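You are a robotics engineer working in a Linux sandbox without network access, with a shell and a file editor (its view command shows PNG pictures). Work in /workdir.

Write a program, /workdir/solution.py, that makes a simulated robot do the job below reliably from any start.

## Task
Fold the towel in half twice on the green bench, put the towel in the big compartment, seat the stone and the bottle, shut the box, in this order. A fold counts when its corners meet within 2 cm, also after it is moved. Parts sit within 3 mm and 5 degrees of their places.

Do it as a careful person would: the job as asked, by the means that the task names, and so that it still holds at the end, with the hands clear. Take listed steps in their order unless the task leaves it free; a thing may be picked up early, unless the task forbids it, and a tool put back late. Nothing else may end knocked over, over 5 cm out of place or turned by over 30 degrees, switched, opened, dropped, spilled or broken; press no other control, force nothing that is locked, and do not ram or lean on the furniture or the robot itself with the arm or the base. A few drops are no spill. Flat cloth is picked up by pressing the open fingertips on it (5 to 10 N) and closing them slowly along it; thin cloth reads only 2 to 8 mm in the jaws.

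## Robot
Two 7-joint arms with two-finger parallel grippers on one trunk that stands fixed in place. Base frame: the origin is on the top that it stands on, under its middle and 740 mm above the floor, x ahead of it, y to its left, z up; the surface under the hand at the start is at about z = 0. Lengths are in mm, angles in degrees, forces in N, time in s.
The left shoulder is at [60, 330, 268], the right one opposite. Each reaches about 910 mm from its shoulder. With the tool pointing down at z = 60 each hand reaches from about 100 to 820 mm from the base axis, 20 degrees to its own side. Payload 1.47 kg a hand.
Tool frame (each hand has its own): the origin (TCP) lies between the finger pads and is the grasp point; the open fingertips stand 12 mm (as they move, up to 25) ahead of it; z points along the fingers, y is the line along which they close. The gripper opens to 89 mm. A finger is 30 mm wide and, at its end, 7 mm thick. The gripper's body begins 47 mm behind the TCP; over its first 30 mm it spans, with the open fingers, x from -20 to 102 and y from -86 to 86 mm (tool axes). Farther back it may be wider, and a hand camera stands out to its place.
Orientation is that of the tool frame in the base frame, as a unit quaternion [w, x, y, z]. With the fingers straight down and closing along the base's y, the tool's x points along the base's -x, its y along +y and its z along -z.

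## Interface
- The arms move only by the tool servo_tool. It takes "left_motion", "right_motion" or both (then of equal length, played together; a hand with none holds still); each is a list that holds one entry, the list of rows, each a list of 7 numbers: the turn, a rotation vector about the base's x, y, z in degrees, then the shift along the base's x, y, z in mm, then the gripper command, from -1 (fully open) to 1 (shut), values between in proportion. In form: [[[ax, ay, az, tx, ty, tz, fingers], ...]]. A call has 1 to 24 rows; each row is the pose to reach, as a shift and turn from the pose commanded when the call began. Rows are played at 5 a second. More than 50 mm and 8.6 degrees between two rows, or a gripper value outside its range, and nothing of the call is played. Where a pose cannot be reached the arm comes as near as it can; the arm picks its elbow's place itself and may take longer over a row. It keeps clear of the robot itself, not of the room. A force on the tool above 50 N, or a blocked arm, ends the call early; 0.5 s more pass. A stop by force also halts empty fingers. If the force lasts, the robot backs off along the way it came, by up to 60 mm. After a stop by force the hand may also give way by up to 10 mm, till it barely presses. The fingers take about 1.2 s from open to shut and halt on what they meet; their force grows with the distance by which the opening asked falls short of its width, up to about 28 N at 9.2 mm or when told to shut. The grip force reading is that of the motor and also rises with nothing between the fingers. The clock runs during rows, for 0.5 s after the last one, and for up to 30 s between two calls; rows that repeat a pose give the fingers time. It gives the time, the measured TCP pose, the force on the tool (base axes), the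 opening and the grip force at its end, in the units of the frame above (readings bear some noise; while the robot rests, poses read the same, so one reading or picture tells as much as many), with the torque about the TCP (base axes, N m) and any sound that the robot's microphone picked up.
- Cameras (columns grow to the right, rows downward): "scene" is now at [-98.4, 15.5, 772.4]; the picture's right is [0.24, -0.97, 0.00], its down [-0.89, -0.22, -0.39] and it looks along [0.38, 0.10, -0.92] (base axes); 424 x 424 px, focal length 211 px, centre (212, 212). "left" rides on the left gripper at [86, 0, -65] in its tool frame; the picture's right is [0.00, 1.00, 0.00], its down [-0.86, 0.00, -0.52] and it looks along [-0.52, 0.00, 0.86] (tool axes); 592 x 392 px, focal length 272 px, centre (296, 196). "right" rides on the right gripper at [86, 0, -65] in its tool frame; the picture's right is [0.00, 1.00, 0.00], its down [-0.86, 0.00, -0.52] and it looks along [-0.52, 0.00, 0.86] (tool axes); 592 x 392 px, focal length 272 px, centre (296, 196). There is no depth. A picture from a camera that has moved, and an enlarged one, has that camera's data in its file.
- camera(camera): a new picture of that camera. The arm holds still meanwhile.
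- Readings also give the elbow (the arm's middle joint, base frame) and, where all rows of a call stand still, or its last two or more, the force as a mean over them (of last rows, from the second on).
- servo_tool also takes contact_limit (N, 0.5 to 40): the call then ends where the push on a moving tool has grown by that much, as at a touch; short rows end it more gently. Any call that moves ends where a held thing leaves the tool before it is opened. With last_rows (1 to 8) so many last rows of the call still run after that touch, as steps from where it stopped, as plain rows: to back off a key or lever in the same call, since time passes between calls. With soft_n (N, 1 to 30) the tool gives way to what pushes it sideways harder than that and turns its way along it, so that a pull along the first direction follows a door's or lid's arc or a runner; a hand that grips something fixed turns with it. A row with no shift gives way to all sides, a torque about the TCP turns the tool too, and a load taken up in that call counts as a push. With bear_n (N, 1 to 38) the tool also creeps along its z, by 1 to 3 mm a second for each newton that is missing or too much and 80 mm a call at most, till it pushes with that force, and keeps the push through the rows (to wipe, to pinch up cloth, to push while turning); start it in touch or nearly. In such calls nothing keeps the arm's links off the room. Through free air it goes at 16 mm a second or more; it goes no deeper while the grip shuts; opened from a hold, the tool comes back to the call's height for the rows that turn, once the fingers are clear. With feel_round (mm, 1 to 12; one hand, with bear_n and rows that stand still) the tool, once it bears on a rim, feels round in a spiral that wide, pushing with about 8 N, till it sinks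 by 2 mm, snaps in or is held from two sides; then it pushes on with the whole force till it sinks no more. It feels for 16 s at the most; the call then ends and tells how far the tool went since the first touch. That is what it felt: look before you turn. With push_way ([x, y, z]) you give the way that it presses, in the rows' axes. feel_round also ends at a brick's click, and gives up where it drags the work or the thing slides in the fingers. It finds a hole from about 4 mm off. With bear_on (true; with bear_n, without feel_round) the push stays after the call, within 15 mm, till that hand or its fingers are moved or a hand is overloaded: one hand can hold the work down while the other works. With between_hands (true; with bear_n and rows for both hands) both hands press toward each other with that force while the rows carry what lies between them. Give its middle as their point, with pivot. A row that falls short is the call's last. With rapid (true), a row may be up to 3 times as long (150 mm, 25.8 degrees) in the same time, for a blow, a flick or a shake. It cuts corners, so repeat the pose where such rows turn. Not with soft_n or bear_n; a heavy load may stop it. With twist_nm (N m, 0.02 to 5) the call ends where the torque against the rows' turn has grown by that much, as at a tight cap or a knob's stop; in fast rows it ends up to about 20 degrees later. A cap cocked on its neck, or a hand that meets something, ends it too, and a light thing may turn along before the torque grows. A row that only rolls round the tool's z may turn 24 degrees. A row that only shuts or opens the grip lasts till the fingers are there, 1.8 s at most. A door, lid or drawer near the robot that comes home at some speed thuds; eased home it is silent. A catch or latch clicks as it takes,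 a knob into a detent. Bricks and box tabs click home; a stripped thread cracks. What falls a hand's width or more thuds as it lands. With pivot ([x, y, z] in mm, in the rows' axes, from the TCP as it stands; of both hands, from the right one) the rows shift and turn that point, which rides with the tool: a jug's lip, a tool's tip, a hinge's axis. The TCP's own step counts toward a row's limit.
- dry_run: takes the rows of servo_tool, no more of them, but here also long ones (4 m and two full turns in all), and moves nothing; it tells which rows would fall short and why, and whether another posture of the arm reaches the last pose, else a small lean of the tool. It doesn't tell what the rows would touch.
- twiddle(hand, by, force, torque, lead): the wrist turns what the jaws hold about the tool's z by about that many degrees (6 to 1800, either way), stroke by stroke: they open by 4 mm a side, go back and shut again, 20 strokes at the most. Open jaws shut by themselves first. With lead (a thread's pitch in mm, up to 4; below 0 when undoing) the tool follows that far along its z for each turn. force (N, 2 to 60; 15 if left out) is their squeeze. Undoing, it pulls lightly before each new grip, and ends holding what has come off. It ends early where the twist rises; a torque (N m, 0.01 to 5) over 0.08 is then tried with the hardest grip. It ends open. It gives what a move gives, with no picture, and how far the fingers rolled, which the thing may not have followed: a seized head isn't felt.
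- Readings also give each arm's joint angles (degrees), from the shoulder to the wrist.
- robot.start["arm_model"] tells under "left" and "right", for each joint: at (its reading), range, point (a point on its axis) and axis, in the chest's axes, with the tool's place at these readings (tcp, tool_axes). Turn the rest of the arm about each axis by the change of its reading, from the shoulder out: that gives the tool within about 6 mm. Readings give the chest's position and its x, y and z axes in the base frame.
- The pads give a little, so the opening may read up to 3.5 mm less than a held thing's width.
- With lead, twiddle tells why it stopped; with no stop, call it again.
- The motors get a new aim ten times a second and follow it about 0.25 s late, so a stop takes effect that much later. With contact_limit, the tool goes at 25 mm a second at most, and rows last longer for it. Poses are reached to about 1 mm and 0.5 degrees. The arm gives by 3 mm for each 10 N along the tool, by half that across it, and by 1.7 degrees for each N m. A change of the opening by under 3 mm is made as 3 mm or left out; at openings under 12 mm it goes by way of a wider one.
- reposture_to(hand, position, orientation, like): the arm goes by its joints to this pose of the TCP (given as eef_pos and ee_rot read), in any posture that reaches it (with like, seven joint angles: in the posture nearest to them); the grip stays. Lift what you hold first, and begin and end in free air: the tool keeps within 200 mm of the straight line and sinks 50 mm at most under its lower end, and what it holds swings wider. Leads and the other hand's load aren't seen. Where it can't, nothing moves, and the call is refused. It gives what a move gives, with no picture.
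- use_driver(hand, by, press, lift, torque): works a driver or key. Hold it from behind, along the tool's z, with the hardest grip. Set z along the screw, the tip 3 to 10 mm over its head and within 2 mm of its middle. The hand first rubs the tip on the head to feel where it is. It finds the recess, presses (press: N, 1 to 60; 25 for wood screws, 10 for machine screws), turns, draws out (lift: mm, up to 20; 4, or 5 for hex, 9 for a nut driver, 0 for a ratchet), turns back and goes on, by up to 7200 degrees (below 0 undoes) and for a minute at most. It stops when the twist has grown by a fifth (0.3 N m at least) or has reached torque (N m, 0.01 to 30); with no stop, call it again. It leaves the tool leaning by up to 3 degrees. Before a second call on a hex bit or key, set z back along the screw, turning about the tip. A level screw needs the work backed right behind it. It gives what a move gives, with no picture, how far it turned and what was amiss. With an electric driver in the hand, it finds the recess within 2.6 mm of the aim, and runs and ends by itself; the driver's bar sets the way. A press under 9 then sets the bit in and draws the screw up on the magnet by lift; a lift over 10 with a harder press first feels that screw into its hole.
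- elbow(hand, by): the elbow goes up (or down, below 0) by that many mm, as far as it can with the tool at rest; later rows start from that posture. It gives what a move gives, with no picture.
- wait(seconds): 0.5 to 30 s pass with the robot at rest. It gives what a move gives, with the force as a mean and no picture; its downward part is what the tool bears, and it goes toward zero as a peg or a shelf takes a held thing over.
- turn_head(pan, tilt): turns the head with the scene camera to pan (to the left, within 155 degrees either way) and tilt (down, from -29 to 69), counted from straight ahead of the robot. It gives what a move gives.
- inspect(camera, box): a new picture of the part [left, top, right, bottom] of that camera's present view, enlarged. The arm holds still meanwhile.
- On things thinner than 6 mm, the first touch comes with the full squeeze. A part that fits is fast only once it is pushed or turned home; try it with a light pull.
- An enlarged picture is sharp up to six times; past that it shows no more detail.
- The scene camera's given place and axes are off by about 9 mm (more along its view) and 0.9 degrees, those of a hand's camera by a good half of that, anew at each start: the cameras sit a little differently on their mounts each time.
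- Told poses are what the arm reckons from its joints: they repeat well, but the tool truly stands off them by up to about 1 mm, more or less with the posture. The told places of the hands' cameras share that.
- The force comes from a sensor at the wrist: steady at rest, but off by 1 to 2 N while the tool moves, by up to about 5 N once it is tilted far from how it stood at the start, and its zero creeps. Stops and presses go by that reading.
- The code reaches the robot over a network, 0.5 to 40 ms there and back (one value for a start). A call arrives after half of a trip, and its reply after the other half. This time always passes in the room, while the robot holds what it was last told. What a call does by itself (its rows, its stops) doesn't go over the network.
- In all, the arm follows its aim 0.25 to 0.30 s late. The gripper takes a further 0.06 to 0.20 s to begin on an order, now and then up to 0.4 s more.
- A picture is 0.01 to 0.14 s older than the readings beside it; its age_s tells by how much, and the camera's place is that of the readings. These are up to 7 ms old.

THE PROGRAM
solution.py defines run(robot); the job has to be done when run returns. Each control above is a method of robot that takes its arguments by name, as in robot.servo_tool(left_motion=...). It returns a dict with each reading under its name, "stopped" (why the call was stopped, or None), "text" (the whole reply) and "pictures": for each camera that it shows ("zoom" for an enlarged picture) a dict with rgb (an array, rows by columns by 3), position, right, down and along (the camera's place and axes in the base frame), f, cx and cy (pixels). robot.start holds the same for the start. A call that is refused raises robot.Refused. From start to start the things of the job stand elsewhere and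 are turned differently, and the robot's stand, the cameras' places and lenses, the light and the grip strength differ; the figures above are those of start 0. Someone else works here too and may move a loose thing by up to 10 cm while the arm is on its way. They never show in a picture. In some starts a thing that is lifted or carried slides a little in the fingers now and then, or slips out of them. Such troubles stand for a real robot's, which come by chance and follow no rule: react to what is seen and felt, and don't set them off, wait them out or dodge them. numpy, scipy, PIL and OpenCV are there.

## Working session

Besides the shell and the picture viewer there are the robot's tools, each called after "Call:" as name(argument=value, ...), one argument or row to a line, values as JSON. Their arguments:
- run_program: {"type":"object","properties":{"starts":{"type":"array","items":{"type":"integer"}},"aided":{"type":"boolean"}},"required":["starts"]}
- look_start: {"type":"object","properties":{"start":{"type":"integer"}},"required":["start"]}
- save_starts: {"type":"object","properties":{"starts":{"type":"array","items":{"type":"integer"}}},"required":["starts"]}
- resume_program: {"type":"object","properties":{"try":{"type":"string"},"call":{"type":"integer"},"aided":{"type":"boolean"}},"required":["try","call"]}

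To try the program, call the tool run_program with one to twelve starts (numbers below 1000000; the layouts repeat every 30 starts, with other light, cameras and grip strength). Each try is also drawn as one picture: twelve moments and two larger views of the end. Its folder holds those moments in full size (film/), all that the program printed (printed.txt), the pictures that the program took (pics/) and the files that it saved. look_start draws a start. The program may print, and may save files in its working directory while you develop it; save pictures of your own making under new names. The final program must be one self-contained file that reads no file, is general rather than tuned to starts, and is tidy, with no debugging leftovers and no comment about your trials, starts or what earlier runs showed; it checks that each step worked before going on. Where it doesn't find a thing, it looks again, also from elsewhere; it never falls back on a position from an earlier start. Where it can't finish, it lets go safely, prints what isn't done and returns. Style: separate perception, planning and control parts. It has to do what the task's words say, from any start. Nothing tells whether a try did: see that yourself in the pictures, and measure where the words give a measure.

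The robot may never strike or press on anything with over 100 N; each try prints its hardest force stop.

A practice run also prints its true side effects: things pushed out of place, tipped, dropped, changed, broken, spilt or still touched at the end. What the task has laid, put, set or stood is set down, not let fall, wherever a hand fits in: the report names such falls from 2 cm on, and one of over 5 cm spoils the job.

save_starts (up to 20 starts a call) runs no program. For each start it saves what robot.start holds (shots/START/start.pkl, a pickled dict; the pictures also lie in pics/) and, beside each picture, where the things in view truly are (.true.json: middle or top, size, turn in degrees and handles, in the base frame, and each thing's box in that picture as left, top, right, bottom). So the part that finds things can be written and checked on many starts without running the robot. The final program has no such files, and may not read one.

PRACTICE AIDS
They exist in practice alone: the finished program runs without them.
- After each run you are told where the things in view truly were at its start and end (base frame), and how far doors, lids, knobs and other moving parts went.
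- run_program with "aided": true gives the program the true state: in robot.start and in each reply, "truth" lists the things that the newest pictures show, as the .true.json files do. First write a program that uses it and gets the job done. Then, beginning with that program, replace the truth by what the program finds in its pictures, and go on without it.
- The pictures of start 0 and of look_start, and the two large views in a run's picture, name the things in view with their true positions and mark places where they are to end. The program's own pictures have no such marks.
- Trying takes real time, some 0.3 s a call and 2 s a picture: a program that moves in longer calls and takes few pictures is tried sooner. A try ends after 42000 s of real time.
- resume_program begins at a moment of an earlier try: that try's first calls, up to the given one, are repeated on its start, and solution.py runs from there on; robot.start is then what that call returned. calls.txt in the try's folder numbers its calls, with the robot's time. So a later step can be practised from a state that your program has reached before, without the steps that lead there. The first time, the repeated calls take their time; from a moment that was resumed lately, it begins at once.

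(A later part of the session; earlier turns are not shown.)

Call:
run_program(
  starts=[1,3,5,6,9,11,12,13,16,17,18,19],
  aided=true,
)

```text
start 1: the program ran to its end; ended at 1 s after 2 calls; force stops 0; side effects: none; picture: runs/189_start1/film.png
truly, at the start (base frame, mm): towel middle [238.0, -217.0, 16.0], its own corners [[220.0, -220.0, 1.0], [170.0, -253.0, 15.0], [188.0, -258.0, 22.0], [314.0, -128.0, 1.0]], 28% lying open; green bench top [283.0, -219.0, 0.0], turned -91.0 degrees; cleaning kit box middle [173.0, -586.0, 31.0], turned -38.0 degrees; oilstone middle [55.0, -127.0, 13.0], turned 38.0 degrees; kit box lid middle [391.0, 21.0, 20.0], turned 170.0 degrees
truly, at the end (base frame, mm): towel middle [238.0, -217.0, 16.0], its own corners [[220.0, -220.0, 1.0], [170.0, -253.0, 15.0], [188.0, -258.0, 22.0], [314.0, -128.0, 1.0]], 28% lying open; green bench top [283.0, -219.0, 0.0], turned -91.0 degrees; cleaning kit box middle [173.0, -586.0, 31.0], turned -38.0 degrees; oilstone middle [55.0, -127.0, 13.0], turned 38.0 degrees; kit box lid middle [391.0, 21.0, 20.0], turned 170.0 degrees
; return v
                           ~~~~~~^^^^^^^
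  File "solution.py", line 3091, in _view1
    def _view1(s, *a): v = _view0(s, *a); v.call = _S['calls']; return v
                           ~~~~~~^^^^^^^
  [Previous line repeated 985 more times]
RecursionError: maximum recursion depth exceeded

191|0|min

start 3: the program ran to its end; ended at 1 s after 2 calls; force stops 0; side effects: none; picture: runs/189_start3/film.png
truly, at the start (base frame, mm): towel middle [317.0, -187.0, 16.0], its own corners [[339.0, -185.0, 1.0], [356.0, -121.0, 7.0], [337.0, -122.0, 7.0], [261.0, -284.0, 1.0]], 29% lying open; green bench top [196.0, -212.0, 0.0], turned 95.0 degrees; big compartment top [252.0, 51.0, 6.0], turned -15.0 degrees; cleaning kit box middle [260.0, 81.0, 31.0], turned -15.0 degrees; oilstone middle [355.0, -324.0, 13.0], turned -89.0 degrees; dropper bottle middle [453.0, -502.0, 23.0], turned -139.0 degrees; kit box lid middle [170.0, -620.0, 20.0], turned -135.0 degrees
truly, at the end (base frame, mm): towel middle [317.0, -187.0, 16.0], its own corners [[339.0, -185.0, 1.0], [356.0, -121.0, 7.0], [337.0, -122.0, 7.0], [261.0, -284.0, 1.0]], 29% lying open; green bench top [196.0, -212.0, 0.0], turned 95.0 degrees; big compartment top [252.0, 51.0, 6.0], turned -15.0 degrees; cleaning kit box middle [260.0, 81.0, 31.0], turned -15.0 degrees; oilstone middle [355.0, -324.0, 13.0], turned -89.0 degrees; dropper bottle middle [453.0, -502.0, 23.0], turned -139.0 degrees; kit box lid middle [170.0, -620.0, 20.0], turned -135.0 degrees
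; return v
                           ~~~~~~^^^^^^^
  File "solution.py", line 3091, in _view1
    def _view1(s, *a): v = _view0(s, *a); v.call = _S['calls']; return v
                           ~~~~~~^^^^^^^
  [Previous line repeated 985 more times]
RecursionError: maximum recursion depth exceeded

189|0|min

start 5: the program ran to its end; ended at 1 s after 2 calls; force stops 0; side effects: none; picture: runs/189_start5/film.png
truly, at the start (base frame, mm): towel middle [252.0, 42.0, 18.0], its own corners [[270.0, 50.0, 1.0], [282.0, 113.0, 26.0], [289.0, 98.0, 42.0], [212.0, -70.0, 1.0]], 26% lying open; green bench top [150.0, 38.0, 0.0], turned 96.0 degrees; big compartment top [295.0, 355.0, 6.0], turned -2.0 degrees; cleaning kit box middle [296.0, 386.0, 31.0], turned -2.0 degrees; oilstone middle [411.0, -6.0, 13.0], turned 30.0 degrees; dropper bottle middle [412.0, -352.0, 23.0], turned 126.0 degrees; kit box lid middle [335.0, -181.0, 20.0], turned 96.0 degrees
truly, at the end (base frame, mm): towel middle [252.0, 42.0, 18.0], its own corners [[270.0, 50.0, 1.0], [282.0, 113.0, 26.0], [289.0, 98.0, 42.0], [212.0, -70.0, 1.0]], 26% lying open; green bench top [150.0, 38.0, 0.0], turned 96.0 degrees; big compartment top [295.0, 355.0, 6.0], turned -2.0 degrees; cleaning kit box middle [296.0, 386.0, 31.0], turned -2.0 degrees; oilstone middle [411.0, -6.0, 13.0], turned 30.0 degrees; dropper bottle middle [412.0, -352.0, 23.0], turned 126.0 degrees; kit box lid middle [335.0, -181.0, 20.0], turned 96.0 degrees
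; return v
                           ~~~~~~^^^^^^^
  File "solution.py", line 3091, in _view1
    def _view1(s, *a): v = _view0(s, *a); v.call = _S['calls']; return v
                           ~~~~~~^^^^^^^
  [Previous line repeated 985 more times]
RecursionError: maximum recursion depth exceeded

198|0|min

start 6: the program ran to its end; ended at 1 s after 2 calls; force stops 0; side effects: none; picture: runs/189_start6/film.png
truly, at the start (base frame, mm): towel middle [362.0, -228.0, 15.0], its own corners [[379.0, -208.0, 1.0], [401.0, -161.0, 12.0], [402.0, -211.0, 26.0], [313.0, -344.0, 1.0]], 28% lying open; green bench top [199.0, -209.0, 0.0], turned 96.0 degrees; big compartment top [193.0, 124.0, 6.0], turned -162.0 degrees; cleaning kit box middle [203.0, 95.0, 31.0], turned -162.0 degrees; oilstone middle [477.0, -340.0, 13.0], turned -31.0 degrees; dropper bottle middle [473.0, -469.0, 23.0], turned -20.0 degrees; kit box lid middle [307.0, -517.0, 20.0], turned 172.0 degrees
truly, at the end (base frame, mm): towel middle [362.0, -228.0, 15.0], its own corners [[379.0, -208.0, 1.0], [401.0, -161.0, 12.0], [402.0, -211.0, 26.0], [313.0, -344.0, 1.0]], 28% lying open; green bench top [199.0, -209.0, 0.0], turned 96.0 degrees; big compartment top [193.0, 124.0, 6.0], turned -162.0 degrees; cleaning kit box middle [203.0, 95.0, 31.0], turned -162.0 degrees; oilstone middle [477.0, -340.0, 13.0], turned -31.0 degrees; dropper bottle middle [473.0, -469.0, 23.0], turned -20.0 degrees; kit box lid middle [307.0, -517.0, 20.0], turned 172.0 degrees
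; return v
                           ~~~~~~^^^^^^^
  File "solution.py", line 3091, in _view1
    def _view1(s, *a): v = _view0(s, *a); v.call = _S['calls']; return v
                           ~~~~~~^^^^^^^
  [Previous line repeated 985 more times]
RecursionError: maximum recursion depth exceeded

203|0|min

start 9: the program ran to its end; ended at 1 s after 2 calls; force stops 0; side effects: none; picture: runs/189_start9/film.png
truly, at the start (base frame, mm): towel middle [295.0, -204.0, 19.0], its own corners [[319.0, -198.0, 1.0], [331.0, -134.0, 28.0], [317.0, -149.0, 35.0], [276.0, -322.0, 1.0]], 28% lying open; green bench top [158.0, -168.0, 0.0], turned 96.0 degrees; big compartment top [235.0, 107.0, 6.0], turned -118.0 degrees; cleaning kit box middle [263.0, 93.0, 31.0], turned -118.0 degrees; oilstone middle [426.0, -408.0, 13.0], turned 169.0 degrees; dropper bottle middle [289.0, -273.0, 23.0], turned 132.0 degrees; kit box lid middle [243.0, -575.0, 20.0], turned 97.0 degrees
truly, at the end (base frame, mm): towel middle [295.0, -204.0, 19.0], its own corners [[319.0, -198.0, 1.0], [331.0, -134.0, 28.0], [317.0, -149.0, 35.0], [276.0, -322.0, 1.0]], 28% lying open; green bench top [158.0, -168.0, 0.0], turned 96.0 degrees; big compartment top [235.0, 107.0, 6.0], turned -118.0 degrees; cleaning kit box middle [263.0, 93.0, 31.0], turned -118.0 degrees; oilstone middle [426.0, -408.0, 13.0], turned 169.0 degrees; dropper bottle middle [289.0, -273.0, 23.0], turned 132.0 degrees; kit box lid middle [243.0, -575.0, 20.0], turned 97.0 degrees
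; return v
                           ~~~~~~^^^^^^^
  File "solution.py", line 3091, in _view1
    def _view1(s, *a): v = _view0(s, *a); v.call = _S['calls']; return v
                           ~~~~~~^^^^^^^
  [Previous line repeated 985 more times]
RecursionError: maximum recursion depth exceeded

198|0|min

start 11: the program ran to its end; ended at 1 s after 2 calls; force stops 0; side effects: none; picture: runs/189_start11/film.png
truly, at the start (base frame, mm): towel middle [198.0, -188.0, 17.0], its own corners [[172.0, -194.0, 1.0], [156.0, -264.0, 21.0], [151.0, -234.0, 22.0], [273.0, -93.0, 1.0]], 25% lying open; green bench top [269.0, -220.0, 0.0], turned -92.0 degrees; cleaning kit box middle [259.0, -557.0, 31.0], turned 26.0 degrees; oilstone middle [17.0, -143.0, 13.0], turned -98.0 degrees; dropper bottle middle [27.0, 167.0, 23.0], turned 43.0 degrees; kit box lid middle [225.0, 62.0, 20.0], turned 89.0 degrees
truly, at the end (base frame, mm): towel middle [198.0, -188.0, 17.0], its own corners [[172.0, -194.0, 1.0], [156.0, -264.0, 21.0], [151.0, -234.0, 22.0], [273.0, -93.0, 1.0]], 25% lying open; green bench top [269.0, -220.0, 0.0], turned -92.0 degrees; cleaning kit box middle [259.0, -557.0, 31.0], turned 26.0 degrees; oilstone middle [17.0, -143.0, 13.0], turned -98.0 degrees; dropper bottle middle [27.0, 167.0, 23.0], turned 43.0 degrees; kit box lid middle [225.0, 62.0, 20.0], turned 89.0 degrees
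; return v
                           ~~~~~~^^^^^^^
  File "solution.py", line 3091, in _view1
    def _view1(s, *a): v = _view0(s, *a); v.call = _S['calls']; return v
                           ~~~~~~^^^^^^^
  [Previous line repeated 985 more times]
RecursionError: maximum recursion depth exceeded

208|0|min

start 12: the program ran to its end; ended at 1 s after 2 calls; force stops 0; side effects: none; picture: runs/189_start12/film.png
truly, at the start (base frame, mm): towel middle [312.0, -173.0, 17.0], its own corners [[333.0, -167.0, 1.0], [371.0, -119.0, 12.0], [370.0, -162.0, 26.0], [246.0, -274.0, 1.0]], 27% lying open; green bench top [161.0, -174.0, 0.0], turned 87.0 degrees; big compartment top [312.0, 158.0, 6.0], turned -18.0 degrees; cleaning kit box middle [322.0, 188.0, 31.0], turned -18.0 degrees; oilstone middle [182.0, -347.0, 13.0], turned 22.0 degrees; dropper bottle middle [434.0, -297.0, 23.0], turned -116.0 degrees; kit box lid middle [151.0, -562.0, 20.0], turned -164.0 degrees
truly, at the end (base frame, mm): towel middle [312.0, -173.0, 17.0], its own corners [[333.0, -167.0, 1.0], [371.0, -119.0, 12.0], [370.0, -162.0, 26.0], [246.0, -274.0, 1.0]], 27% lying open; green bench top [161.0, -174.0, 0.0], turned 87.0 degrees; big compartment top [312.0, 158.0, 6.0], turned -18.0 degrees; cleaning kit box middle [322.0, 188.0, 31.0], turned -18.0 degrees; oilstone middle [182.0, -347.0, 13.0], turned 22.0 degrees; dropper bottle middle [434.0, -297.0, 23.0], turned -116.0 degrees; kit box lid middle [151.0, -562.0, 20.0], turned -164.0 degrees
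; return v
                           ~~~~~~^^^^^^^
  File "solution.py", line 3091, in _view1
    def _view1(s, *a): v = _view0(s, *a); v.call = _S['calls']; return v
                           ~~~~~~^^^^^^^
  [Previous line repeated 985 more times]
RecursionError: maximum recursion depth exceeded

199|0|min

start 13: the program ran to its end; ended at 1 s after 2 calls; force stops 0; side effects: none; picture: runs/189_start13/film.png
truly, at the start (base frame, mm): towel middle [204.0, -130.0, 17.0], its own corners [[186.0, -134.0, 1.0], [167.0, -165.0, 19.0], [150.0, -185.0, 16.0], [255.0, -27.0, 1.0]], 26% lying open; green bench top [280.0, -114.0, 0.0], turned -89.0 degrees; big compartment top [269.0, -403.0, 6.0], turned -25.0 degrees; cleaning kit box middle [282.0, -375.0, 31.0], turned -25.0 degrees; oilstone middle [319.0, 101.0, 13.0], turned -16.0 degrees; dropper bottle middle [62.0, 117.0, 23.0], turned 156.0 degrees; kit box lid middle [274.0, 273.0, 20.0], turned -79.0 degrees
truly, at the end (base frame, mm): towel middle [204.0, -130.0, 17.0], its own corners [[186.0, -134.0, 1.0], [167.0, -165.0, 19.0], [150.0, -185.0, 16.0], [255.0, -27.0, 1.0]], 26% lying open; green bench top [280.0, -114.0, 0.0], turned -89.0 degrees; big compartment top [269.0, -403.0, 6.0], turned -25.0 degrees; cleaning kit box middle [282.0, -375.0, 31.0], turned -25.0 degrees; oilstone middle [319.0, 101.0, 13.0], turned -16.0 degrees; dropper bottle middle [62.0, 117.0, 23.0], turned 156.0 degrees; kit box lid middle [274.0, 273.0, 20.0], turned -79.0 degrees
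; return v
                           ~~~~~~^^^^^^^
  File "solution.py", line 3091, in _view1
    def _view1(s, *a): v = _view0(s, *a); v.call = _S['calls']; return v
                           ~~~~~~^^^^^^^
  [Previous line repeated 985 more times]
RecursionError: maximum recursion depth exceeded

190|0|min

start 16: the program ran to its end; ended at 1 s after 2 calls; force stops 0; side effects: none; picture: runs/189_start16/film.png
truly, at the start (base frame, mm): towel middle [292.0, -169.0, 16.0], its own corners [[313.0, -167.0, 1.0], [352.0, -137.0, 18.0], [347.0, -132.0, 24.0], [219.0, -271.0, 1.0]], 28% lying open; green bench top [201.0, -202.0, 0.0], turned 94.0 degrees; big compartment top [217.0, 79.0, 6.0], turned -149.0 degrees; cleaning kit box middle [233.0, 52.0, 31.0], turned -149.0 degrees; oilstone middle [459.0, -191.0, 13.0], turned -173.0 degrees; dropper bottle middle [413.0, -310.0, 23.0], turned 96.0 degrees; kit box lid middle [342.0, -531.0, 20.0], turned -152.0 degrees
truly, at the end (base frame, mm): towel middle [292.0, -169.0, 16.0], its own corners [[313.0, -167.0, 1.0], [352.0, -137.0, 18.0], [347.0, -132.0, 24.0], [219.0, -271.0, 1.0]], 28% lying open; green bench top [201.0, -202.0, 0.0], turned 94.0 degrees; big compartment top [217.0, 79.0, 6.0], turned -149.0 degrees; cleaning kit box middle [233.0, 52.0, 31.0], turned -149.0 degrees; oilstone middle [459.0, -191.0, 13.0], turned -173.0 degrees; dropper bottle middle [413.0, -310.0, 23.0], turned 96.0 degrees; kit box lid middle [342.0, -531.0, 20.0], turned -152.0 degrees
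; return v
                           ~~~~~~^^^^^^^
  File "solution.py", line 3091, in _view1
    def _view1(s, *a): v = _view0(s, *a); v.call = _S['calls']; return v
                           ~~~~~~^^^^^^^
  [Previous line repeated 985 more times]
RecursionError: maximum recursion depth exceeded

190|0|min

start 17: the program ran to its end; ended at 1 s after 2 calls; force stops 0; side effects: none; picture: runs/189_start17/film.png
truly, at the start (base frame, mm): towel middle [211.0, 126.0, 17.0], its own corners [[190.0, 114.0, 1.0], [176.0, 45.0, 30.0], [179.0, 72.0, 34.0], [273.0, 227.0, 1.0]], 26% lying open; green bench top [295.0, 84.0, 0.0], turned -93.0 degrees; big compartment top [229.0, -147.0, 6.0], turned -83.0 degrees; cleaning kit box middle [260.0, -143.0, 31.0], turned -83.0 degrees; oilstone middle [175.0, 242.0, 13.0], turned -33.0 degrees; dropper bottle middle [52.0, 232.0, 23.0], turned 127.0 degrees; kit box lid middle [367.0, 524.0, 20.0], turned 83.0 degrees
truly, at the end (base frame, mm): towel middle [211.0, 126.0, 17.0], its own corners [[190.0, 114.0, 1.0], [176.0, 45.0, 30.0], [179.0, 72.0, 34.0], [273.0, 227.0, 1.0]], 26% lying open; green bench top [295.0, 84.0, 0.0], turned -93.0 degrees; big compartment top [229.0, -147.0, 6.0], turned -83.0 degrees; cleaning kit box middle [260.0, -143.0, 31.0], turned -83.0 degrees; oilstone middle [175.0, 242.0, 13.0], turned -33.0 degrees; dropper bottle middle [52.0, 232.0, 23.0], turned 127.0 degrees; kit box lid middle [367.0, 524.0, 20.0], turned 83.0 degrees
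; return v
                           ~~~~~~^^^^^^^
  File "solution.py", line 3091, in _view1
    def _view1(s, *a): v = _view0(s, *a); v.call = _S['calls']; return v
                           ~~~~~~^^^^^^^
  [Previous line repeated 985 more times]
RecursionError: maximum recursion depth exceeded

208|0|min

start 18: the program ran to its end; ended at 1 s after 2 calls; force stops 0; side effects: none; picture: runs/189_start18/film.png
truly, at the start (base frame, mm): towel middle [288.0, -200.0, 16.0], its own corners [[313.0, -198.0, 1.0], [343.0, -189.0, 24.0], [335.0, -154.0, 21.0], [227.0, -262.0, 1.0]], 25% lying open; green bench top [186.0, -147.0, 0.0], turned 95.0 degrees; big compartment top [186.0, 105.0, 6.0], turned -83.0 degrees; cleaning kit box middle [217.0, 109.0, 31.0], turned -83.0 degrees; oilstone middle [432.0, -174.0, 13.0], turned -177.0 degrees; dropper bottle middle [425.0, -412.0, 23.0], turned -4.0 degrees; kit box lid middle [289.0, -551.0, 20.0], turned -171.0 degrees
truly, at the end (base frame, mm): towel middle [288.0, -200.0, 16.0], its own corners [[313.0, -198.0, 1.0], [343.0, -189.0, 24.0], [335.0, -154.0, 21.0], [227.0, -262.0, 1.0]], 25% lying open; green bench top [186.0, -147.0, 0.0], turned 95.0 degrees; big compartment top [186.0, 105.0, 6.0], turned -83.0 degrees; cleaning kit box middle [217.0, 109.0, 31.0], turned -83.0 degrees; oilstone middle [432.0, -174.0, 13.0], turned -177.0 degrees; dropper bottle middle [425.0, -412.0, 23.0], turned -4.0 degrees; kit box lid middle [289.0, -551.0, 20.0], turned -171.0 degrees
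; return v
                           ~~~~~~^^^^^^^
  File "solution.py", line 3091, in _view1
    def _view1(s, *a): v = _view0(s, *a); v.call = _S['calls']; return v
                           ~~~~~~^^^^^^^
  [Previous line repeated 985 more times]
RecursionError: maximum recursion depth exceeded

154|0|min

start 19: the program ran to its end; ended at 1 s after 2 calls; force stops 0; side effects: none; picture: runs/189_start19/film.png
truly, at the start (base frame, mm): towel middle [291.0, -171.0, 14.0], its own corners [[273.0, -173.0, 1.0], [237.0, -217.0, 13.0], [243.0, -240.0, 10.0], [372.0, -79.0, 1.0]], 30% lying open; green bench top [314.0, -164.0, 0.0], turned -87.0 degrees; cleaning kit box middle [255.0, -574.0, 31.0], turned -89.0 degrees; oilstone middle [37.0, 219.0, 13.0], turned 171.0 degrees; dropper bottle middle [377.0, -21.0, 23.0], turned -50.0 degrees; kit box lid middle [258.0, 199.0, 20.0], turned 176.0 degrees
truly, at the end (base frame, mm): towel middle [291.0, -171.0, 14.0], its own corners [[273.0, -173.0, 1.0], [237.0, -217.0, 13.0], [243.0, -240.0, 10.0], [372.0, -79.0, 1.0]], 30% lying open; green bench top [314.0, -164.0, 0.0], turned -87.0 degrees; cleaning kit box middle [255.0, -574.0, 31.0], turned -89.0 degrees; oilstone middle [37.0, 219.0, 13.0], turned 171.0 degrees; dropper bottle middle [377.0, -21.0, 23.0], turned -50.0 degrees; kit box lid middle [258.0, 199.0, 20.0], turned 176.0 degrees
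; return v
                           ~~~~~~^^^^^^^
  File "solution.py", line 3091, in _view1
    def _view1(s, *a): v = _view0(s, *a); v.call = _S['calls']; return v
                           ~~~~~~^^^^^^^
  [Previous line repeated 985 more times]
RecursionError: maximum recursion depth exceeded

207|0|min
```

```bash
cd /workdir && sed -i '2,4d' dev/e74.py && sed -i 's/note("FELT", stroke.side, bare/note("FELT", stroke.side, self.bare/' src/j_folder.py && sh dev/b.sh dev/cloth.py dev/nop.py dev/e74.py; python3 dev/chk.py; grep -c "def _view1" solution.py; rm -rf runs/189_*; df -h /workdir | tail -1
```

```text
1
/dev/vda        252G   22G   60G  27% /
```

Call:
run_program(
  starts=[1,3,5,6,9,11,12,13,16,17,18,19],
  aided=true,
)

```text
start 1: the program ran to its end; ended at 875 s after 556 calls; force stops 0; side effects: none; picture: runs/190_start1/film.png
truly, at the start (base frame, mm): towel middle [238.0, -217.0, 16.0], its own corners [[220.0, -220.0, 1.0], [170.0, -253.0, 15.0], [188.0, -258.0, 22.0], [314.0, -128.0, 1.0]], 28% lying open; green bench top [283.0, -219.0, 0.0], turned -91.0 degrees; cleaning kit box middle [173.0, -586.0, 31.0], turned -38.0 degrees; oilstone middle [55.0, -127.0, 13.0], turned 38.0 degrees; kit box lid middle [391.0, 21.0, 20.0], turned 170.0 degrees
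truly, at the end (base frame, mm): towel middle [369.0, 19.0, 4.0], its own corners [[407.0, 124.0, 2.0], [421.0, 138.0, 2.0], [461.0, -132.0, 1.0], [452.0, -115.0, 4.0]], 52% lying open; green bench top [283.0, -219.0, 0.0], turned -91.0 degrees; big compartment top [154.0, -611.0, 6.0], turned -38.0 degrees; cleaning kit box middle [173.0, -586.0, 31.0], turned -38.0 degrees; oilstone middle [55.0, -127.0, 13.0], turned 38.0 degrees; kit box lid middle [480.0, -594.0, 20.0], turned 5.0 degrees
halve|11|!T is jammed between finger|!T is jammed between finger|flip|31|32~1.21|!corners|spread|!bottle is not in fingers|spread|!hem of T stands across fin|halve|20|273|26|min

start 3: the program ran to its end; ended at 631 s after 412 calls; force stops 0; side effects: none; picture: runs/190_start3/film.png
truly, at the start (base frame, mm): towel middle [317.0, -187.0, 16.0], its own corners [[339.0, -185.0, 1.0], [356.0, -121.0, 7.0], [337.0, -122.0, 7.0], [261.0, -284.0, 1.0]], 29% lying open; green bench top [196.0, -212.0, 0.0], turned 95.0 degrees; big compartment top [252.0, 51.0, 6.0], turned -15.0 degrees; cleaning kit box middle [260.0, 81.0, 31.0], turned -15.0 degrees; oilstone middle [355.0, -324.0, 13.0], turned -89.0 degrees; dropper bottle middle [453.0, -502.0, 23.0], turned -139.0 degrees; kit box lid middle [170.0, -620.0, 20.0], turned -135.0 degrees
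truly, at the end (base frame, mm): towel middle [251.0, 47.0, 12.0], its own corners [[212.0, 138.0, 12.0], [211.0, 134.0, 7.0], [209.0, 136.0, 8.0], [208.0, 141.0, 10.0]], 25% lying open; green bench top [196.0, -212.0, 0.0], turned 95.0 degrees; big compartment top [252.0, 51.0, 6.0], turned -15.0 degrees; cleaning kit box middle [260.0, 81.0, 31.0], turned -15.0 degrees; dropper bottle middle [-24.0, -714.0, 23.0], turned -139.0 degrees; kit box lid middle [170.0, -620.0, 20.0], turned -135.0 degrees
shift|halve|7|shift|flip|17|13~4.21|8~4.30|8|20|min

start 5: the program ran to its end; ended at 670 s after 420 calls; force stops 0; side effects: none; picture: runs/190_start5/film.png
truly, at the start (base frame, mm): towel middle [252.0, 42.0, 18.0], its own corners [[270.0, 50.0, 1.0], [282.0, 113.0, 26.0], [289.0, 98.0, 42.0], [212.0, -70.0, 1.0]], 26% lying open; green bench top [150.0, 38.0, 0.0], turned 96.0 degrees; big compartment top [295.0, 355.0, 6.0], turned -2.0 degrees; cleaning kit box middle [296.0, 386.0, 31.0], turned -2.0 degrees; oilstone middle [411.0, -6.0, 13.0], turned 30.0 degrees; dropper bottle middle [412.0, -352.0, 23.0], turned 126.0 degrees; kit box lid middle [335.0, -181.0, 20.0], turned 96.0 degrees
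truly, at the end (base frame, mm): towel middle [309.0, 26.0, 8.0], its own corners [[365.0, -124.0, 1.0], [403.0, 154.0, 1.0], [305.0, 159.0, 4.0], [326.0, -128.0, 8.0]], 44% lying open; green bench top [150.0, 38.0, 0.0], turned 96.0 degrees; big compartment top [295.0, 355.0, 6.0], turned -2.0 degrees; cleaning kit box middle [296.0, 386.0, 31.0], turned -2.0 degrees; oilstone middle [332.0, 583.0, 13.0], turned -14.0 degrees; dropper bottle middle [412.0, -352.0, 23.0], turned 126.0 degrees; kit box lid middle [283.0, -366.0, 20.0], turned -174.0 degrees
halve|24|flip|35|36~3.73|!corners|spread|!T is not where it was|spread|292|20|min

start 6: the program ran to its end; ended at 578 s after 389 calls; force stops 0; side effects: none; picture: runs/190_start6/film.png
truly, at the start (base frame, mm): towel middle [362.0, -228.0, 15.0], its own corners [[379.0, -208.0, 1.0], [401.0, -161.0, 12.0], [402.0, -211.0, 26.0], [313.0, -344.0, 1.0]], 28% lying open; green bench top [199.0, -209.0, 0.0], turned 96.0 degrees; big compartment top [193.0, 124.0, 6.0], turned -162.0 degrees; cleaning kit box middle [203.0, 95.0, 31.0], turned -162.0 degrees; oilstone middle [477.0, -340.0, 13.0], turned -31.0 degrees; dropper bottle middle [473.0, -469.0, 23.0], turned -20.0 degrees; kit box lid middle [307.0, -517.0, 20.0], turned 172.0 degrees
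truly, at the end (base frame, mm): towel middle [196.0, 125.0, 12.0], its own corners [[294.0, 92.0, 7.0], [292.0, 88.0, 7.0], [274.0, 92.0, 7.0], [285.0, 101.0, 7.0]], 25% lying open; green bench top [199.0, -209.0, 0.0], turned 96.0 degrees; big compartment top [193.0, 124.0, 6.0], turned -162.0 degrees; cleaning kit box middle [203.0, 95.0, 31.0], turned -162.0 degrees; oilstone middle [95.0, -710.0, 13.0], turned 14.0 degrees; dropper bottle middle [493.0, -637.0, 23.0], turned -20.0 degrees; kit box lid middle [297.0, -614.0, 20.0], turned -83.0 degrees
halve|7|flip|12|13~12.41|20~12.02|20|20|min

start 9: the program ran to its end; ended at 675 s after 423 calls; force stops 0; side effects: none; picture: runs/190_start9/film.png
truly, at the start (base frame, mm): towel middle [295.0, -204.0, 19.0], its own corners [[319.0, -198.0, 1.0], [331.0, -134.0, 28.0], [317.0, -149.0, 35.0], [276.0, -322.0, 1.0]], 28% lying open; green bench top [158.0, -168.0, 0.0], turned 96.0 degrees; big compartment top [235.0, 107.0, 6.0], turned -118.0 degrees; cleaning kit box middle [263.0, 93.0, 31.0], turned -118.0 degrees; oilstone middle [426.0, -408.0, 13.0], turned 169.0 degrees; dropper bottle middle [289.0, -273.0, 23.0], turned 132.0 degrees; kit box lid middle [243.0, -575.0, 20.0], turned 97.0 degrees
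truly, at the end (base frame, mm): towel middle [360.0, -314.0, 13.0], its own corners [[336.0, -207.0, 7.0], [385.0, -354.0, 1.0], [386.0, -426.0, 1.0], [312.0, -191.0, 1.0]], 32% lying open; green bench top [158.0, -168.0, 0.0], turned 96.0 degrees; big compartment top [235.0, 107.0, 6.0], turned -118.0 degrees; cleaning kit box middle [263.0, 93.0, 31.0], turned -118.0 degrees; oilstone middle [456.0, -633.0, 13.0], turned -101.0 degrees; dropper bottle middle [0.0, -648.0, 23.0], turned 93.0 degrees; kit box lid middle [179.0, -626.0, 20.0], turned -83.0 degrees
spread|!out of reach|halve|3|flip|49|49~3.00|!corners|spread|246|19|min

start 11: the program ran to its end; ended at 565 s after 376 calls; force stops 0; side effects: none; picture: runs/190_start11/film.png
truly, at the start (base frame, mm): towel middle [198.0, -188.0, 17.0], its own corners [[172.0, -194.0, 1.0], [156.0, -264.0, 21.0], [151.0, -234.0, 22.0], [273.0, -93.0, 1.0]], 25% lying open; green bench top [269.0, -220.0, 0.0], turned -92.0 degrees; cleaning kit box middle [259.0, -557.0, 31.0], turned 26.0 degrees; oilstone middle [17.0, -143.0, 13.0], turned -98.0 degrees; dropper bottle middle [27.0, 167.0, 23.0], turned 43.0 degrees; kit box lid middle [225.0, 62.0, 20.0], turned 89.0 degrees
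truly, at the end (base frame, mm): towel middle [281.0, -586.0, 11.0], its own corners [[191.0, -544.0, 8.0], [181.0, -558.0, 12.0], [191.0, -558.0, 7.0], [182.0, -554.0, 8.0]], 27% lying open; green bench top [269.0, -220.0, 0.0], turned -92.0 degrees; big compartment top [273.0, -584.0, 6.0], turned 26.0 degrees; cleaning kit box middle [259.0, -557.0, 31.0], turned 26.0 degrees; oilstone middle [17.0, -143.0, 13.0], turned -98.0 degrees; dropper bottle middle [27.0, 167.0, 23.0], turned 43.0 degrees; kit box lid middle [483.0, 255.0, 20.0], turned -91.0 degrees
halve|9|!T is jammed between finger|flip|21|21~3.71|18~3.70|18|19|min

start 12: the program ran to its end; ended at 788 s after 535 calls; force stops 0; side effects: none; picture: runs/190_start12/film.png
truly, at the start (base frame, mm): towel middle [312.0, -173.0, 17.0], its own corners [[333.0, -167.0, 1.0], [371.0, -119.0, 12.0], [370.0, -162.0, 26.0], [246.0, -274.0, 1.0]], 27% lying open; green bench top [161.0, -174.0, 0.0], turned 87.0 degrees; big compartment top [312.0, 158.0, 6.0], turned -18.0 degrees; cleaning kit box middle [322.0, 188.0, 31.0], turned -18.0 degrees; oilstone middle [182.0, -347.0, 13.0], turned 22.0 degrees; dropper bottle middle [434.0, -297.0, 23.0], turned -116.0 degrees; kit box lid middle [151.0, -562.0, 20.0], turned -164.0 degrees
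truly, at the end (base frame, mm): towel middle [339.0, -171.0, 3.0], its own corners [[466.0, -278.0, 5.0], [469.0, -274.0, 4.0], [345.0, 0.0, 4.0], [346.0, -6.0, 5.0]], 51% lying open; green bench top [161.0, -174.0, 0.0], turned 87.0 degrees; big compartment top [312.0, 158.0, 6.0], turned -18.0 degrees; cleaning kit box middle [322.0, 188.0, 31.0], turned -18.0 degrees; oilstone middle [182.0, -347.0, 13.0], turned 22.0 degrees; dropper bottle middle [-79.0, -642.0, 23.0], turned 67.0 degrees; kit box lid middle [151.0, -562.0, 20.0], turned -164.0 degrees
shift|halve|3|flip|39|39~0.07|!corners|spread|!out of reach|!out of reach|!out of reach|!out of reach|!out of reach|!out of reach|spread|spread|halve|6|303|24|min

start 13: the program ran to its end; ended at 599 s after 382 calls; force stops 0; side effects: none; picture: runs/190_start13/film.png
truly, at the start (base frame, mm): towel middle [204.0, -130.0, 17.0], its own corners [[186.0, -134.0, 1.0], [167.0, -165.0, 19.0], [150.0, -185.0, 16.0], [255.0, -27.0, 1.0]], 26% lying open; green bench top [280.0, -114.0, 0.0], turned -89.0 degrees; big compartment top [269.0, -403.0, 6.0], turned -25.0 degrees; cleaning kit box middle [282.0, -375.0, 31.0], turned -25.0 degrees; oilstone middle [319.0, 101.0, 13.0], turned -16.0 degrees; dropper bottle middle [62.0, 117.0, 23.0], turned 156.0 degrees; kit box lid middle [274.0, 273.0, 20.0], turned -79.0 degrees
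truly, at the end (base frame, mm): towel middle [268.0, -404.0, 12.0], its own corners [[352.0, -406.0, 7.0], [365.0, -361.0, 10.0], [361.0, -357.0, 8.0], [365.0, -363.0, 7.0]], 26% lying open; green bench top [280.0, -114.0, 0.0], turned -89.0 degrees; big compartment top [269.0, -403.0, 6.0], turned -25.0 degrees; cleaning kit box middle [282.0, -375.0, 31.0], turned -25.0 degrees; oilstone middle [145.0, -588.0, 13.0], turned -60.0 degrees; dropper bottle middle [62.0, 117.0, 23.0], turned 156.0 degrees; kit box lid middle [492.0, -583.0, 20.0], turned 87.0 degrees
!stone is not in fingers|halve|6|flip|15|14~4.38|50~3.55|50|19|min

start 16: the program ran to its end; ended at 663 s after 430 calls; force stops 0; side effects: none; picture: runs/190_start16/film.png
truly, at the start (base frame, mm): towel middle [292.0, -169.0, 16.0], its own corners [[313.0, -167.0, 1.0], [352.0, -137.0, 18.0], [347.0, -132.0, 24.0], [219.0, -271.0, 1.0]], 28% lying open; green bench top [201.0, -202.0, 0.0], turned 94.0 degrees; big compartment top [217.0, 79.0, 6.0], turned -149.0 degrees; cleaning kit box middle [233.0, 52.0, 31.0], turned -149.0 degrees; oilstone middle [459.0, -191.0, 13.0], turned -173.0 degrees; dropper bottle middle [413.0, -310.0, 23.0], turned 96.0 degrees; kit box lid middle [342.0, -531.0, 20.0], turned -152.0 degrees
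truly, at the end (base frame, mm): towel middle [218.0, 87.0, 11.0], its own corners [[186.0, -7.0, 9.0], [195.0, -13.0, 9.0], [201.0, -6.0, 7.0], [191.0, -9.0, 7.0]], 26% lying open; green bench top [201.0, -202.0, 0.0], turned 94.0 degrees; big compartment top [217.0, 79.0, 6.0], turned -149.0 degrees; cleaning kit box middle [233.0, 52.0, 31.0], turned -149.0 degrees; oilstone middle [17.0, -640.0, 13.0], turned -127.0 degrees; kit box lid middle [373.0, -646.0, 20.0], turned 88.0 degrees
!second corner of T was not|halve|6|flip|15|15~4.40|15~3.92|15|21|min

start 17: the program ran to its end; ended at 635 s after 417 calls; force stops 0; side effects: none; picture: runs/190_start17/film.png
truly, at the start (base frame, mm): towel middle [211.0, 126.0, 17.0], its own corners [[190.0, 114.0, 1.0], [176.0, 45.0, 30.0], [179.0, 72.0, 34.0], [273.0, 227.0, 1.0]], 26% lying open; green bench top [295.0, 84.0, 0.0], turned -93.0 degrees; big compartment top [229.0, -147.0, 6.0], turned -83.0 degrees; cleaning kit box middle [260.0, -143.0, 31.0], turned -83.0 degrees; oilstone middle [175.0, 242.0, 13.0], turned -33.0 degrees; dropper bottle middle [52.0, 232.0, 23.0], turned 127.0 degrees; kit box lid middle [367.0, 524.0, 20.0], turned 83.0 degrees
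truly, at the end (base frame, mm): towel middle [226.0, -147.0, 12.0], its own corners [[279.0, -59.0, 8.0], [274.0, -63.0, 7.0], [285.0, -73.0, 7.0], [282.0, -61.0, 11.0]], 26% lying open; green bench top [295.0, 84.0, 0.0], turned -93.0 degrees; big compartment top [229.0, -147.0, 6.0], turned -83.0 degrees; cleaning kit box middle [260.0, -143.0, 31.0], turned -83.0 degrees; oilstone middle [175.0, 242.0, 13.0], turned -33.0 degrees; dropper bottle middle [52.0, 232.0, 23.0], turned 127.0 degrees; kit box lid middle [211.0, 552.0, 20.0], turned 83.0 degrees
!no hand gets at stone|!no hand gets at stone|!no hand gets at stone|!no hand gets at stone|!no hand gets at stone|!no hand gets at stone|spread|halve|10|!T is jammed between finger|flip|12|12~4.16|15~4.10|15|21|min

start 18: the program ran to its end; ended at 689 s after 434 calls; force stops 0; side effects: none; picture: runs/190_start18/film.png
truly, at the start (base frame, mm): towel middle [288.0, -200.0, 16.0], its own corners [[313.0, -198.0, 1.0], [343.0, -189.0, 24.0], [335.0, -154.0, 21.0], [227.0, -262.0, 1.0]], 25% lying open; green bench top [186.0, -147.0, 0.0], turned 95.0 degrees; big compartment top [186.0, 105.0, 6.0], turned -83.0 degrees; cleaning kit box middle [217.0, 109.0, 31.0], turned -83.0 degrees; oilstone middle [432.0, -174.0, 13.0], turned -177.0 degrees; dropper bottle middle [425.0, -412.0, 23.0], turned -4.0 degrees; kit box lid middle [289.0, -551.0, 20.0], turned -171.0 degrees
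truly, at the end (base frame, mm): towel middle [343.0, -93.0, 13.0], its own corners [[217.0, -108.0, 2.0], [226.0, -206.0, 1.0], [363.0, -161.0, 9.0], [357.0, -78.0, 16.0]], 33% lying open; green bench top [186.0, -147.0, 0.0], turned 95.0 degrees; big compartment top [186.0, 105.0, 6.0], turned -83.0 degrees; cleaning kit box middle [217.0, 109.0, 31.0], turned -83.0 degrees; oilstone middle [19.0, -593.0, 13.0], turned -132.0 degrees; dropper bottle middle [425.0, -412.0, 23.0], turned -4.0 degrees; kit box lid middle [289.0, -551.0, 20.0], turned -171.0 degrees
spread|spread|!second corner of T was not|!second corner of T was not|halve|37|flip|42|44~1.32|!corners|spread|184|21|min

start 19: the program ran to its end; ended at 687 s after 462 calls; force stops 0; side effects: none; picture: runs/190_start19/film.png
truly, at the start (base frame, mm): towel middle [291.0, -171.0, 14.0], its own corners [[273.0, -173.0, 1.0], [237.0, -217.0, 13.0], [243.0, -240.0, 10.0], [372.0, -79.0, 1.0]], 30% lying open; green bench top [314.0, -164.0, 0.0], turned -87.0 degrees; cleaning kit box middle [255.0, -574.0, 31.0], turned -89.0 degrees; oilstone middle [37.0, 219.0, 13.0], turned 171.0 degrees; dropper bottle middle [377.0, -21.0, 23.0], turned -50.0 degrees; kit box lid middle [258.0, 199.0, 20.0], turned 176.0 degrees
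truly, at the end (base frame, mm): towel middle [219.0, -575.0, 10.0], its own corners [[305.0, -635.0, 9.0], [301.0, -642.0, 11.0], [293.0, -644.0, 7.0], [298.0, -638.0, 7.0]], 26% lying open; green bench top [314.0, -164.0, 0.0], turned -87.0 degrees; big compartment top [224.0, -575.0, 6.0], turned -89.0 degrees; cleaning kit box middle [255.0, -574.0, 31.0], turned -89.0 degrees; oilstone middle [37.0, 219.0, 13.0], turned 171.0 degrees; dropper bottle middle [521.0, -452.0, 23.0], turned 40.0 degrees; kit box lid middle [542.0, -602.0, 20.0], turned 86.0 degrees
!out of reach|!out of reach|!out of reach|!out of reach|!out of reach|!out of reach|!out of reach|halve|7|flip|19|20~3.49|15~4.77|15|23|min
```

```bash
cd /workdir && cat > dev/pr.py <<'E'
import sys,glob,re,numpy as np
import matplotlib; matplotlib.use('Agg')
E
cat > dev/pr.py <<'E'
import sys,glob,re,numpy as np
for d in sum([sorted(glob.glob(f'/workdir/runs/{r}_start*')) for r in sys.argv[1:]],[]):
    n=d.split('start')[1]; row=[]
    for l in open(d+'/log.txt'):
        if 'BARE' in l: b=np.array(eval(l.split('BARE')[1])); print(n,'bare',b)
        m=re.search(r'PROBE (\S+) (\(.*?\)) (\[.*?\]) (\[\[.*)',l)
        if m:
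            v=np.array(eval(m[3])); K=np.array(eval(m[4])); o=np.sort(K.min(1))
            row.append(f'[{o[0]:.0f},{o[1]:.0f}] {v[1]:.1f}/{v[3]:.1f}/{v[5]:.1f}'); fz=v[[2,4,6]]-v[0]
            if len(row)==6: print('  ',m[1],' | '.join(row),fz.round(1)); row=[]
E
python3 dev/pr.py 190
```

```text
1 bare [-0.1   2.27  0.1   0.87  3.1   0.87  4.9 ]
   0.0 [-14,-8] 2.4/2.0/1.9 | [-10,-6] 1.2/1.0/1.0 | [-19,-13] 2.4/2.1/1.9 | [-11,-5] 2.4/2.4/2.4 | [-6,-0] 3.8/3.9/3.7 | [-19,-13] 0.8/0.7/0.7 [2.8 5.3 8.5]
11 bare [-0.2   1.19  0.1   0.95  3.    1.    4.4 ]
   0.0 [-0,0] 4.3/4.4/4.1 | [-6,4] 5.1/4.7/4.6 | [-5,0] 3.9/3.6/3.2 | [2,4] 5.8/5.4/4.7 | [8,8] 6.0/5.4/5.1 | [-5,-4] 2.5/2.6/2.3 [2.3 2.7 6.5]
   6.0 [0,3] 5.1/4.6/4.2 | [-5,1] 4.9/4.3/4.0 | [-3,2] 4.9/4.7/4.5 | [4,5] 5.8/5.1/4.9 | [9,10] 5.9/5.7/5.2 | [-4,-3] 3.6/3.3/2.9 [1.6 2.7 6.2]
12 bare [ 0.    1.67 -0.1   1.01  5.2   0.98  6.9 ]
   0.0 [-16,-15] 1.1/0.9/0.9 | [-12,-12] 1.2/0.8/0.9 | [-21,-20] 1.0/1.1/1.1 | [-13,-12] 3.1/2.5/2.3 | [-8,-8] 4.7/3.9/3.7 | [-21,-21] 1.0/1.0/0.9 [0.2 3.  7.8]
13 bare [-0.2   0.86 -0.3   0.71  2.3   0.66  6.1 ]
   0.0 [5,7] 5.1/5.1/4.6 | [4,8] 5.3/4.9/4.6 | [-1,1] 4.5/4.1/3.2 | [9,11] 5.4/5.2/5.0 | [14,16] 5.5/5.0/4.6 | [2,4] 4.4/4.4/4.1 [2.5 4.1 5.5]
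   6.0 [-31,8] 4.3/3.9/3.7 | [-28,2] 4.3/4.0/3.9 | [-37,8] 4.5/4.3/3.9 | [-29,12] 5.0/4.4/4.3 | [-24,17] 4.9/4.8/4.7 | [-37,4] 4.2/4.2/3.5 [2.9 2.9 6.5]
16 bare [0.1  2.37 0.1  1.07 2.9  1.08 6.4 ]
   0.0 [4,5] 5.9/5.5/5.2 | [-1,9] 5.5/5.0/4.6 | [-1,2] 4.4/4.2/4.0 | [7,9] 5.9/5.5/5.4 | [12,14] 6.4/5.6/5.4 | [-1,2] 4.1/3.8/3.5 [1.3 2.6 6.2]
   6.0 [2,4] 5.1/4.7/4.3 | [-1,3] 4.6/4.3/4.1 | [-4,6] 4.8/5.0/4.5 | [5,8] 5.8/5.6/5.1 | [10,13] 6.2/5.8/5.5 | [-3,-0] 3.7/3.5/3.3 [1.1 3.  6.4]
17 bare [-0.1   1.38  0.2   0.98  4.8   0.95  7.2 ]
   0.0 [5,8] 5.7/5.1/4.9 | [1,7] 5.3/4.4/4.1 | [-2,5] 4.5/4.1/3.9 | [7,9] 6.0/5.5/5.0 | [12,14] 6.0/5.9/5.3 | [-0,2] 4.1/3.8/3.4 [0.9 2.8 5.9]
   6.0 [-0,6] 4.7/4.5/4.2 | [1,4] 5.5/5.1/4.9 | [-4,8] 4.7/4.7/4.1 | [4,12] 5.9/5.1/4.8 | [9,18] 6.6/5.8/5.2 | [-3,4] 4.6/4.5/4.3 [2.7 3.2 5.4]
18 bare [0.1  4.47 0.6  1.37 2.8  1.28 6.1 ]
   0.0 [-20,-17] 2.8/2.6/2.7 | [-26,-13] 1.2/1.2/1.1 | [-21,-16] 2.8/2.7/2.5 | [-18,-11] 3.2/2.9/2.8 | [-14,-5] 3.8/3.6/3.4 | [-27,-18] 1.2/1.1/1.2 [1.9 0.5 6. ]
19 bare [-0.3   1.89 -0.4   0.49  2.6   0.44  5.8 ]
   0.0 [-1,5] 3.6/3.5/3.2 | [-0,3] 4.6/4.0/3.7 | [-6,3] 3.6/3.3/3.1 | [1,9] 4.5/4.0/3.2 | [6,15] 5.2/4.8/4.4 | [-8,2] 3.3/3.1/2.7 [2.4 3.3 6.2]
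   6.0 [4,7] 5.3/5.3/4.9 | [2,5] 5.7/5.2/4.5 | [1,7] 5.8/5.3/5.0 | [10,12] 6.5/5.9/5.6 | [16,18] 6.5/6.1/5.7 | [3,5] 5.3/5.0/4.8 [2.2 3.7 6.8]
3 bare [0.5  3.38 0.5  0.98 2.9  0.98 7.6 ]
   0.0 [4,9] 5.3/5.2/5.0 | [2,4] 5.4/5.1/4.8 | [-1,6] 4.4/4.1/4.2 | [7,14] 5.7/5.5/5.1 | [11,18] 6.2/5.5/5.3 | [-2,4] 3.7/3.5/3.2 [1.1 3.2 6.3]
   6.0 [9,9] 5.7/5.0/4.7 | [4,6] 5.3/4.8/4.3 | [4,4] 5.6/5.3/5.1 | [12,12] 6.1/5.7/5.0 | [17,17] 6.5/5.7/5.4 | [4,4] 4.9/4.6/4.3 [1.3 2.6 4.9]
5 bare [0.9  5.5  1.   1.06 3.5  1.06 6.1 ]
   0.0 [-20,5] 5.4/4.8/4.5 | [-16,4] 5.4/4.8/4.3 | [-25,-1] 3.7/3.2/2.9 | [-17,7] 5.9/5.3/4.8 | [-12,12] 6.6/6.2/5.8 | [-25,-1] 3.4/3.2/3.1 [0.8 2.9 5.1]
6 bare [  0.1    3.07   0.1   -7.53   0.1  -30.13   0.1 ]
   0.0 [3,7] 5.2/4.9/4.7 | [3,7] 4.7/4.3/4.0 | [-1,3] 4.3/3.7/3.5 | [7,12] 5.9/5.4/5.2 | [14,18] 6.3/5.7/5.4 | [2,5] 4.7/3.2/2.6 [1.3 3.8 6.4]
   6.0 [-2,-2] 4.1/3.5/3.1 | [-7,-4] 4.8/4.4/4.0 | [-5,2] 4.9/4.5/4.2 | [1,3] 5.9/5.1/4.6 | [4,8] 5.6/5.3/5.0 | [-9,-5] 3.5/2.9/3.0 [1.1 2.8 6.1]
9 bare [0.3  2.67 0.   0.88 2.9  0.78 6.3 ]
   0.0 [-34,6] 4.5/3.9/3.7 | [-40,1] 4.5/3.8/3.5 | [-30,2] 4.2/3.7/3.6 | [-32,9] 4.5/4.4/4.0 | [-27,14] 4.9/4.4/4.2 | [-40,2] 3.8/3.7/3.7 [2.  3.6 5.5]
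```

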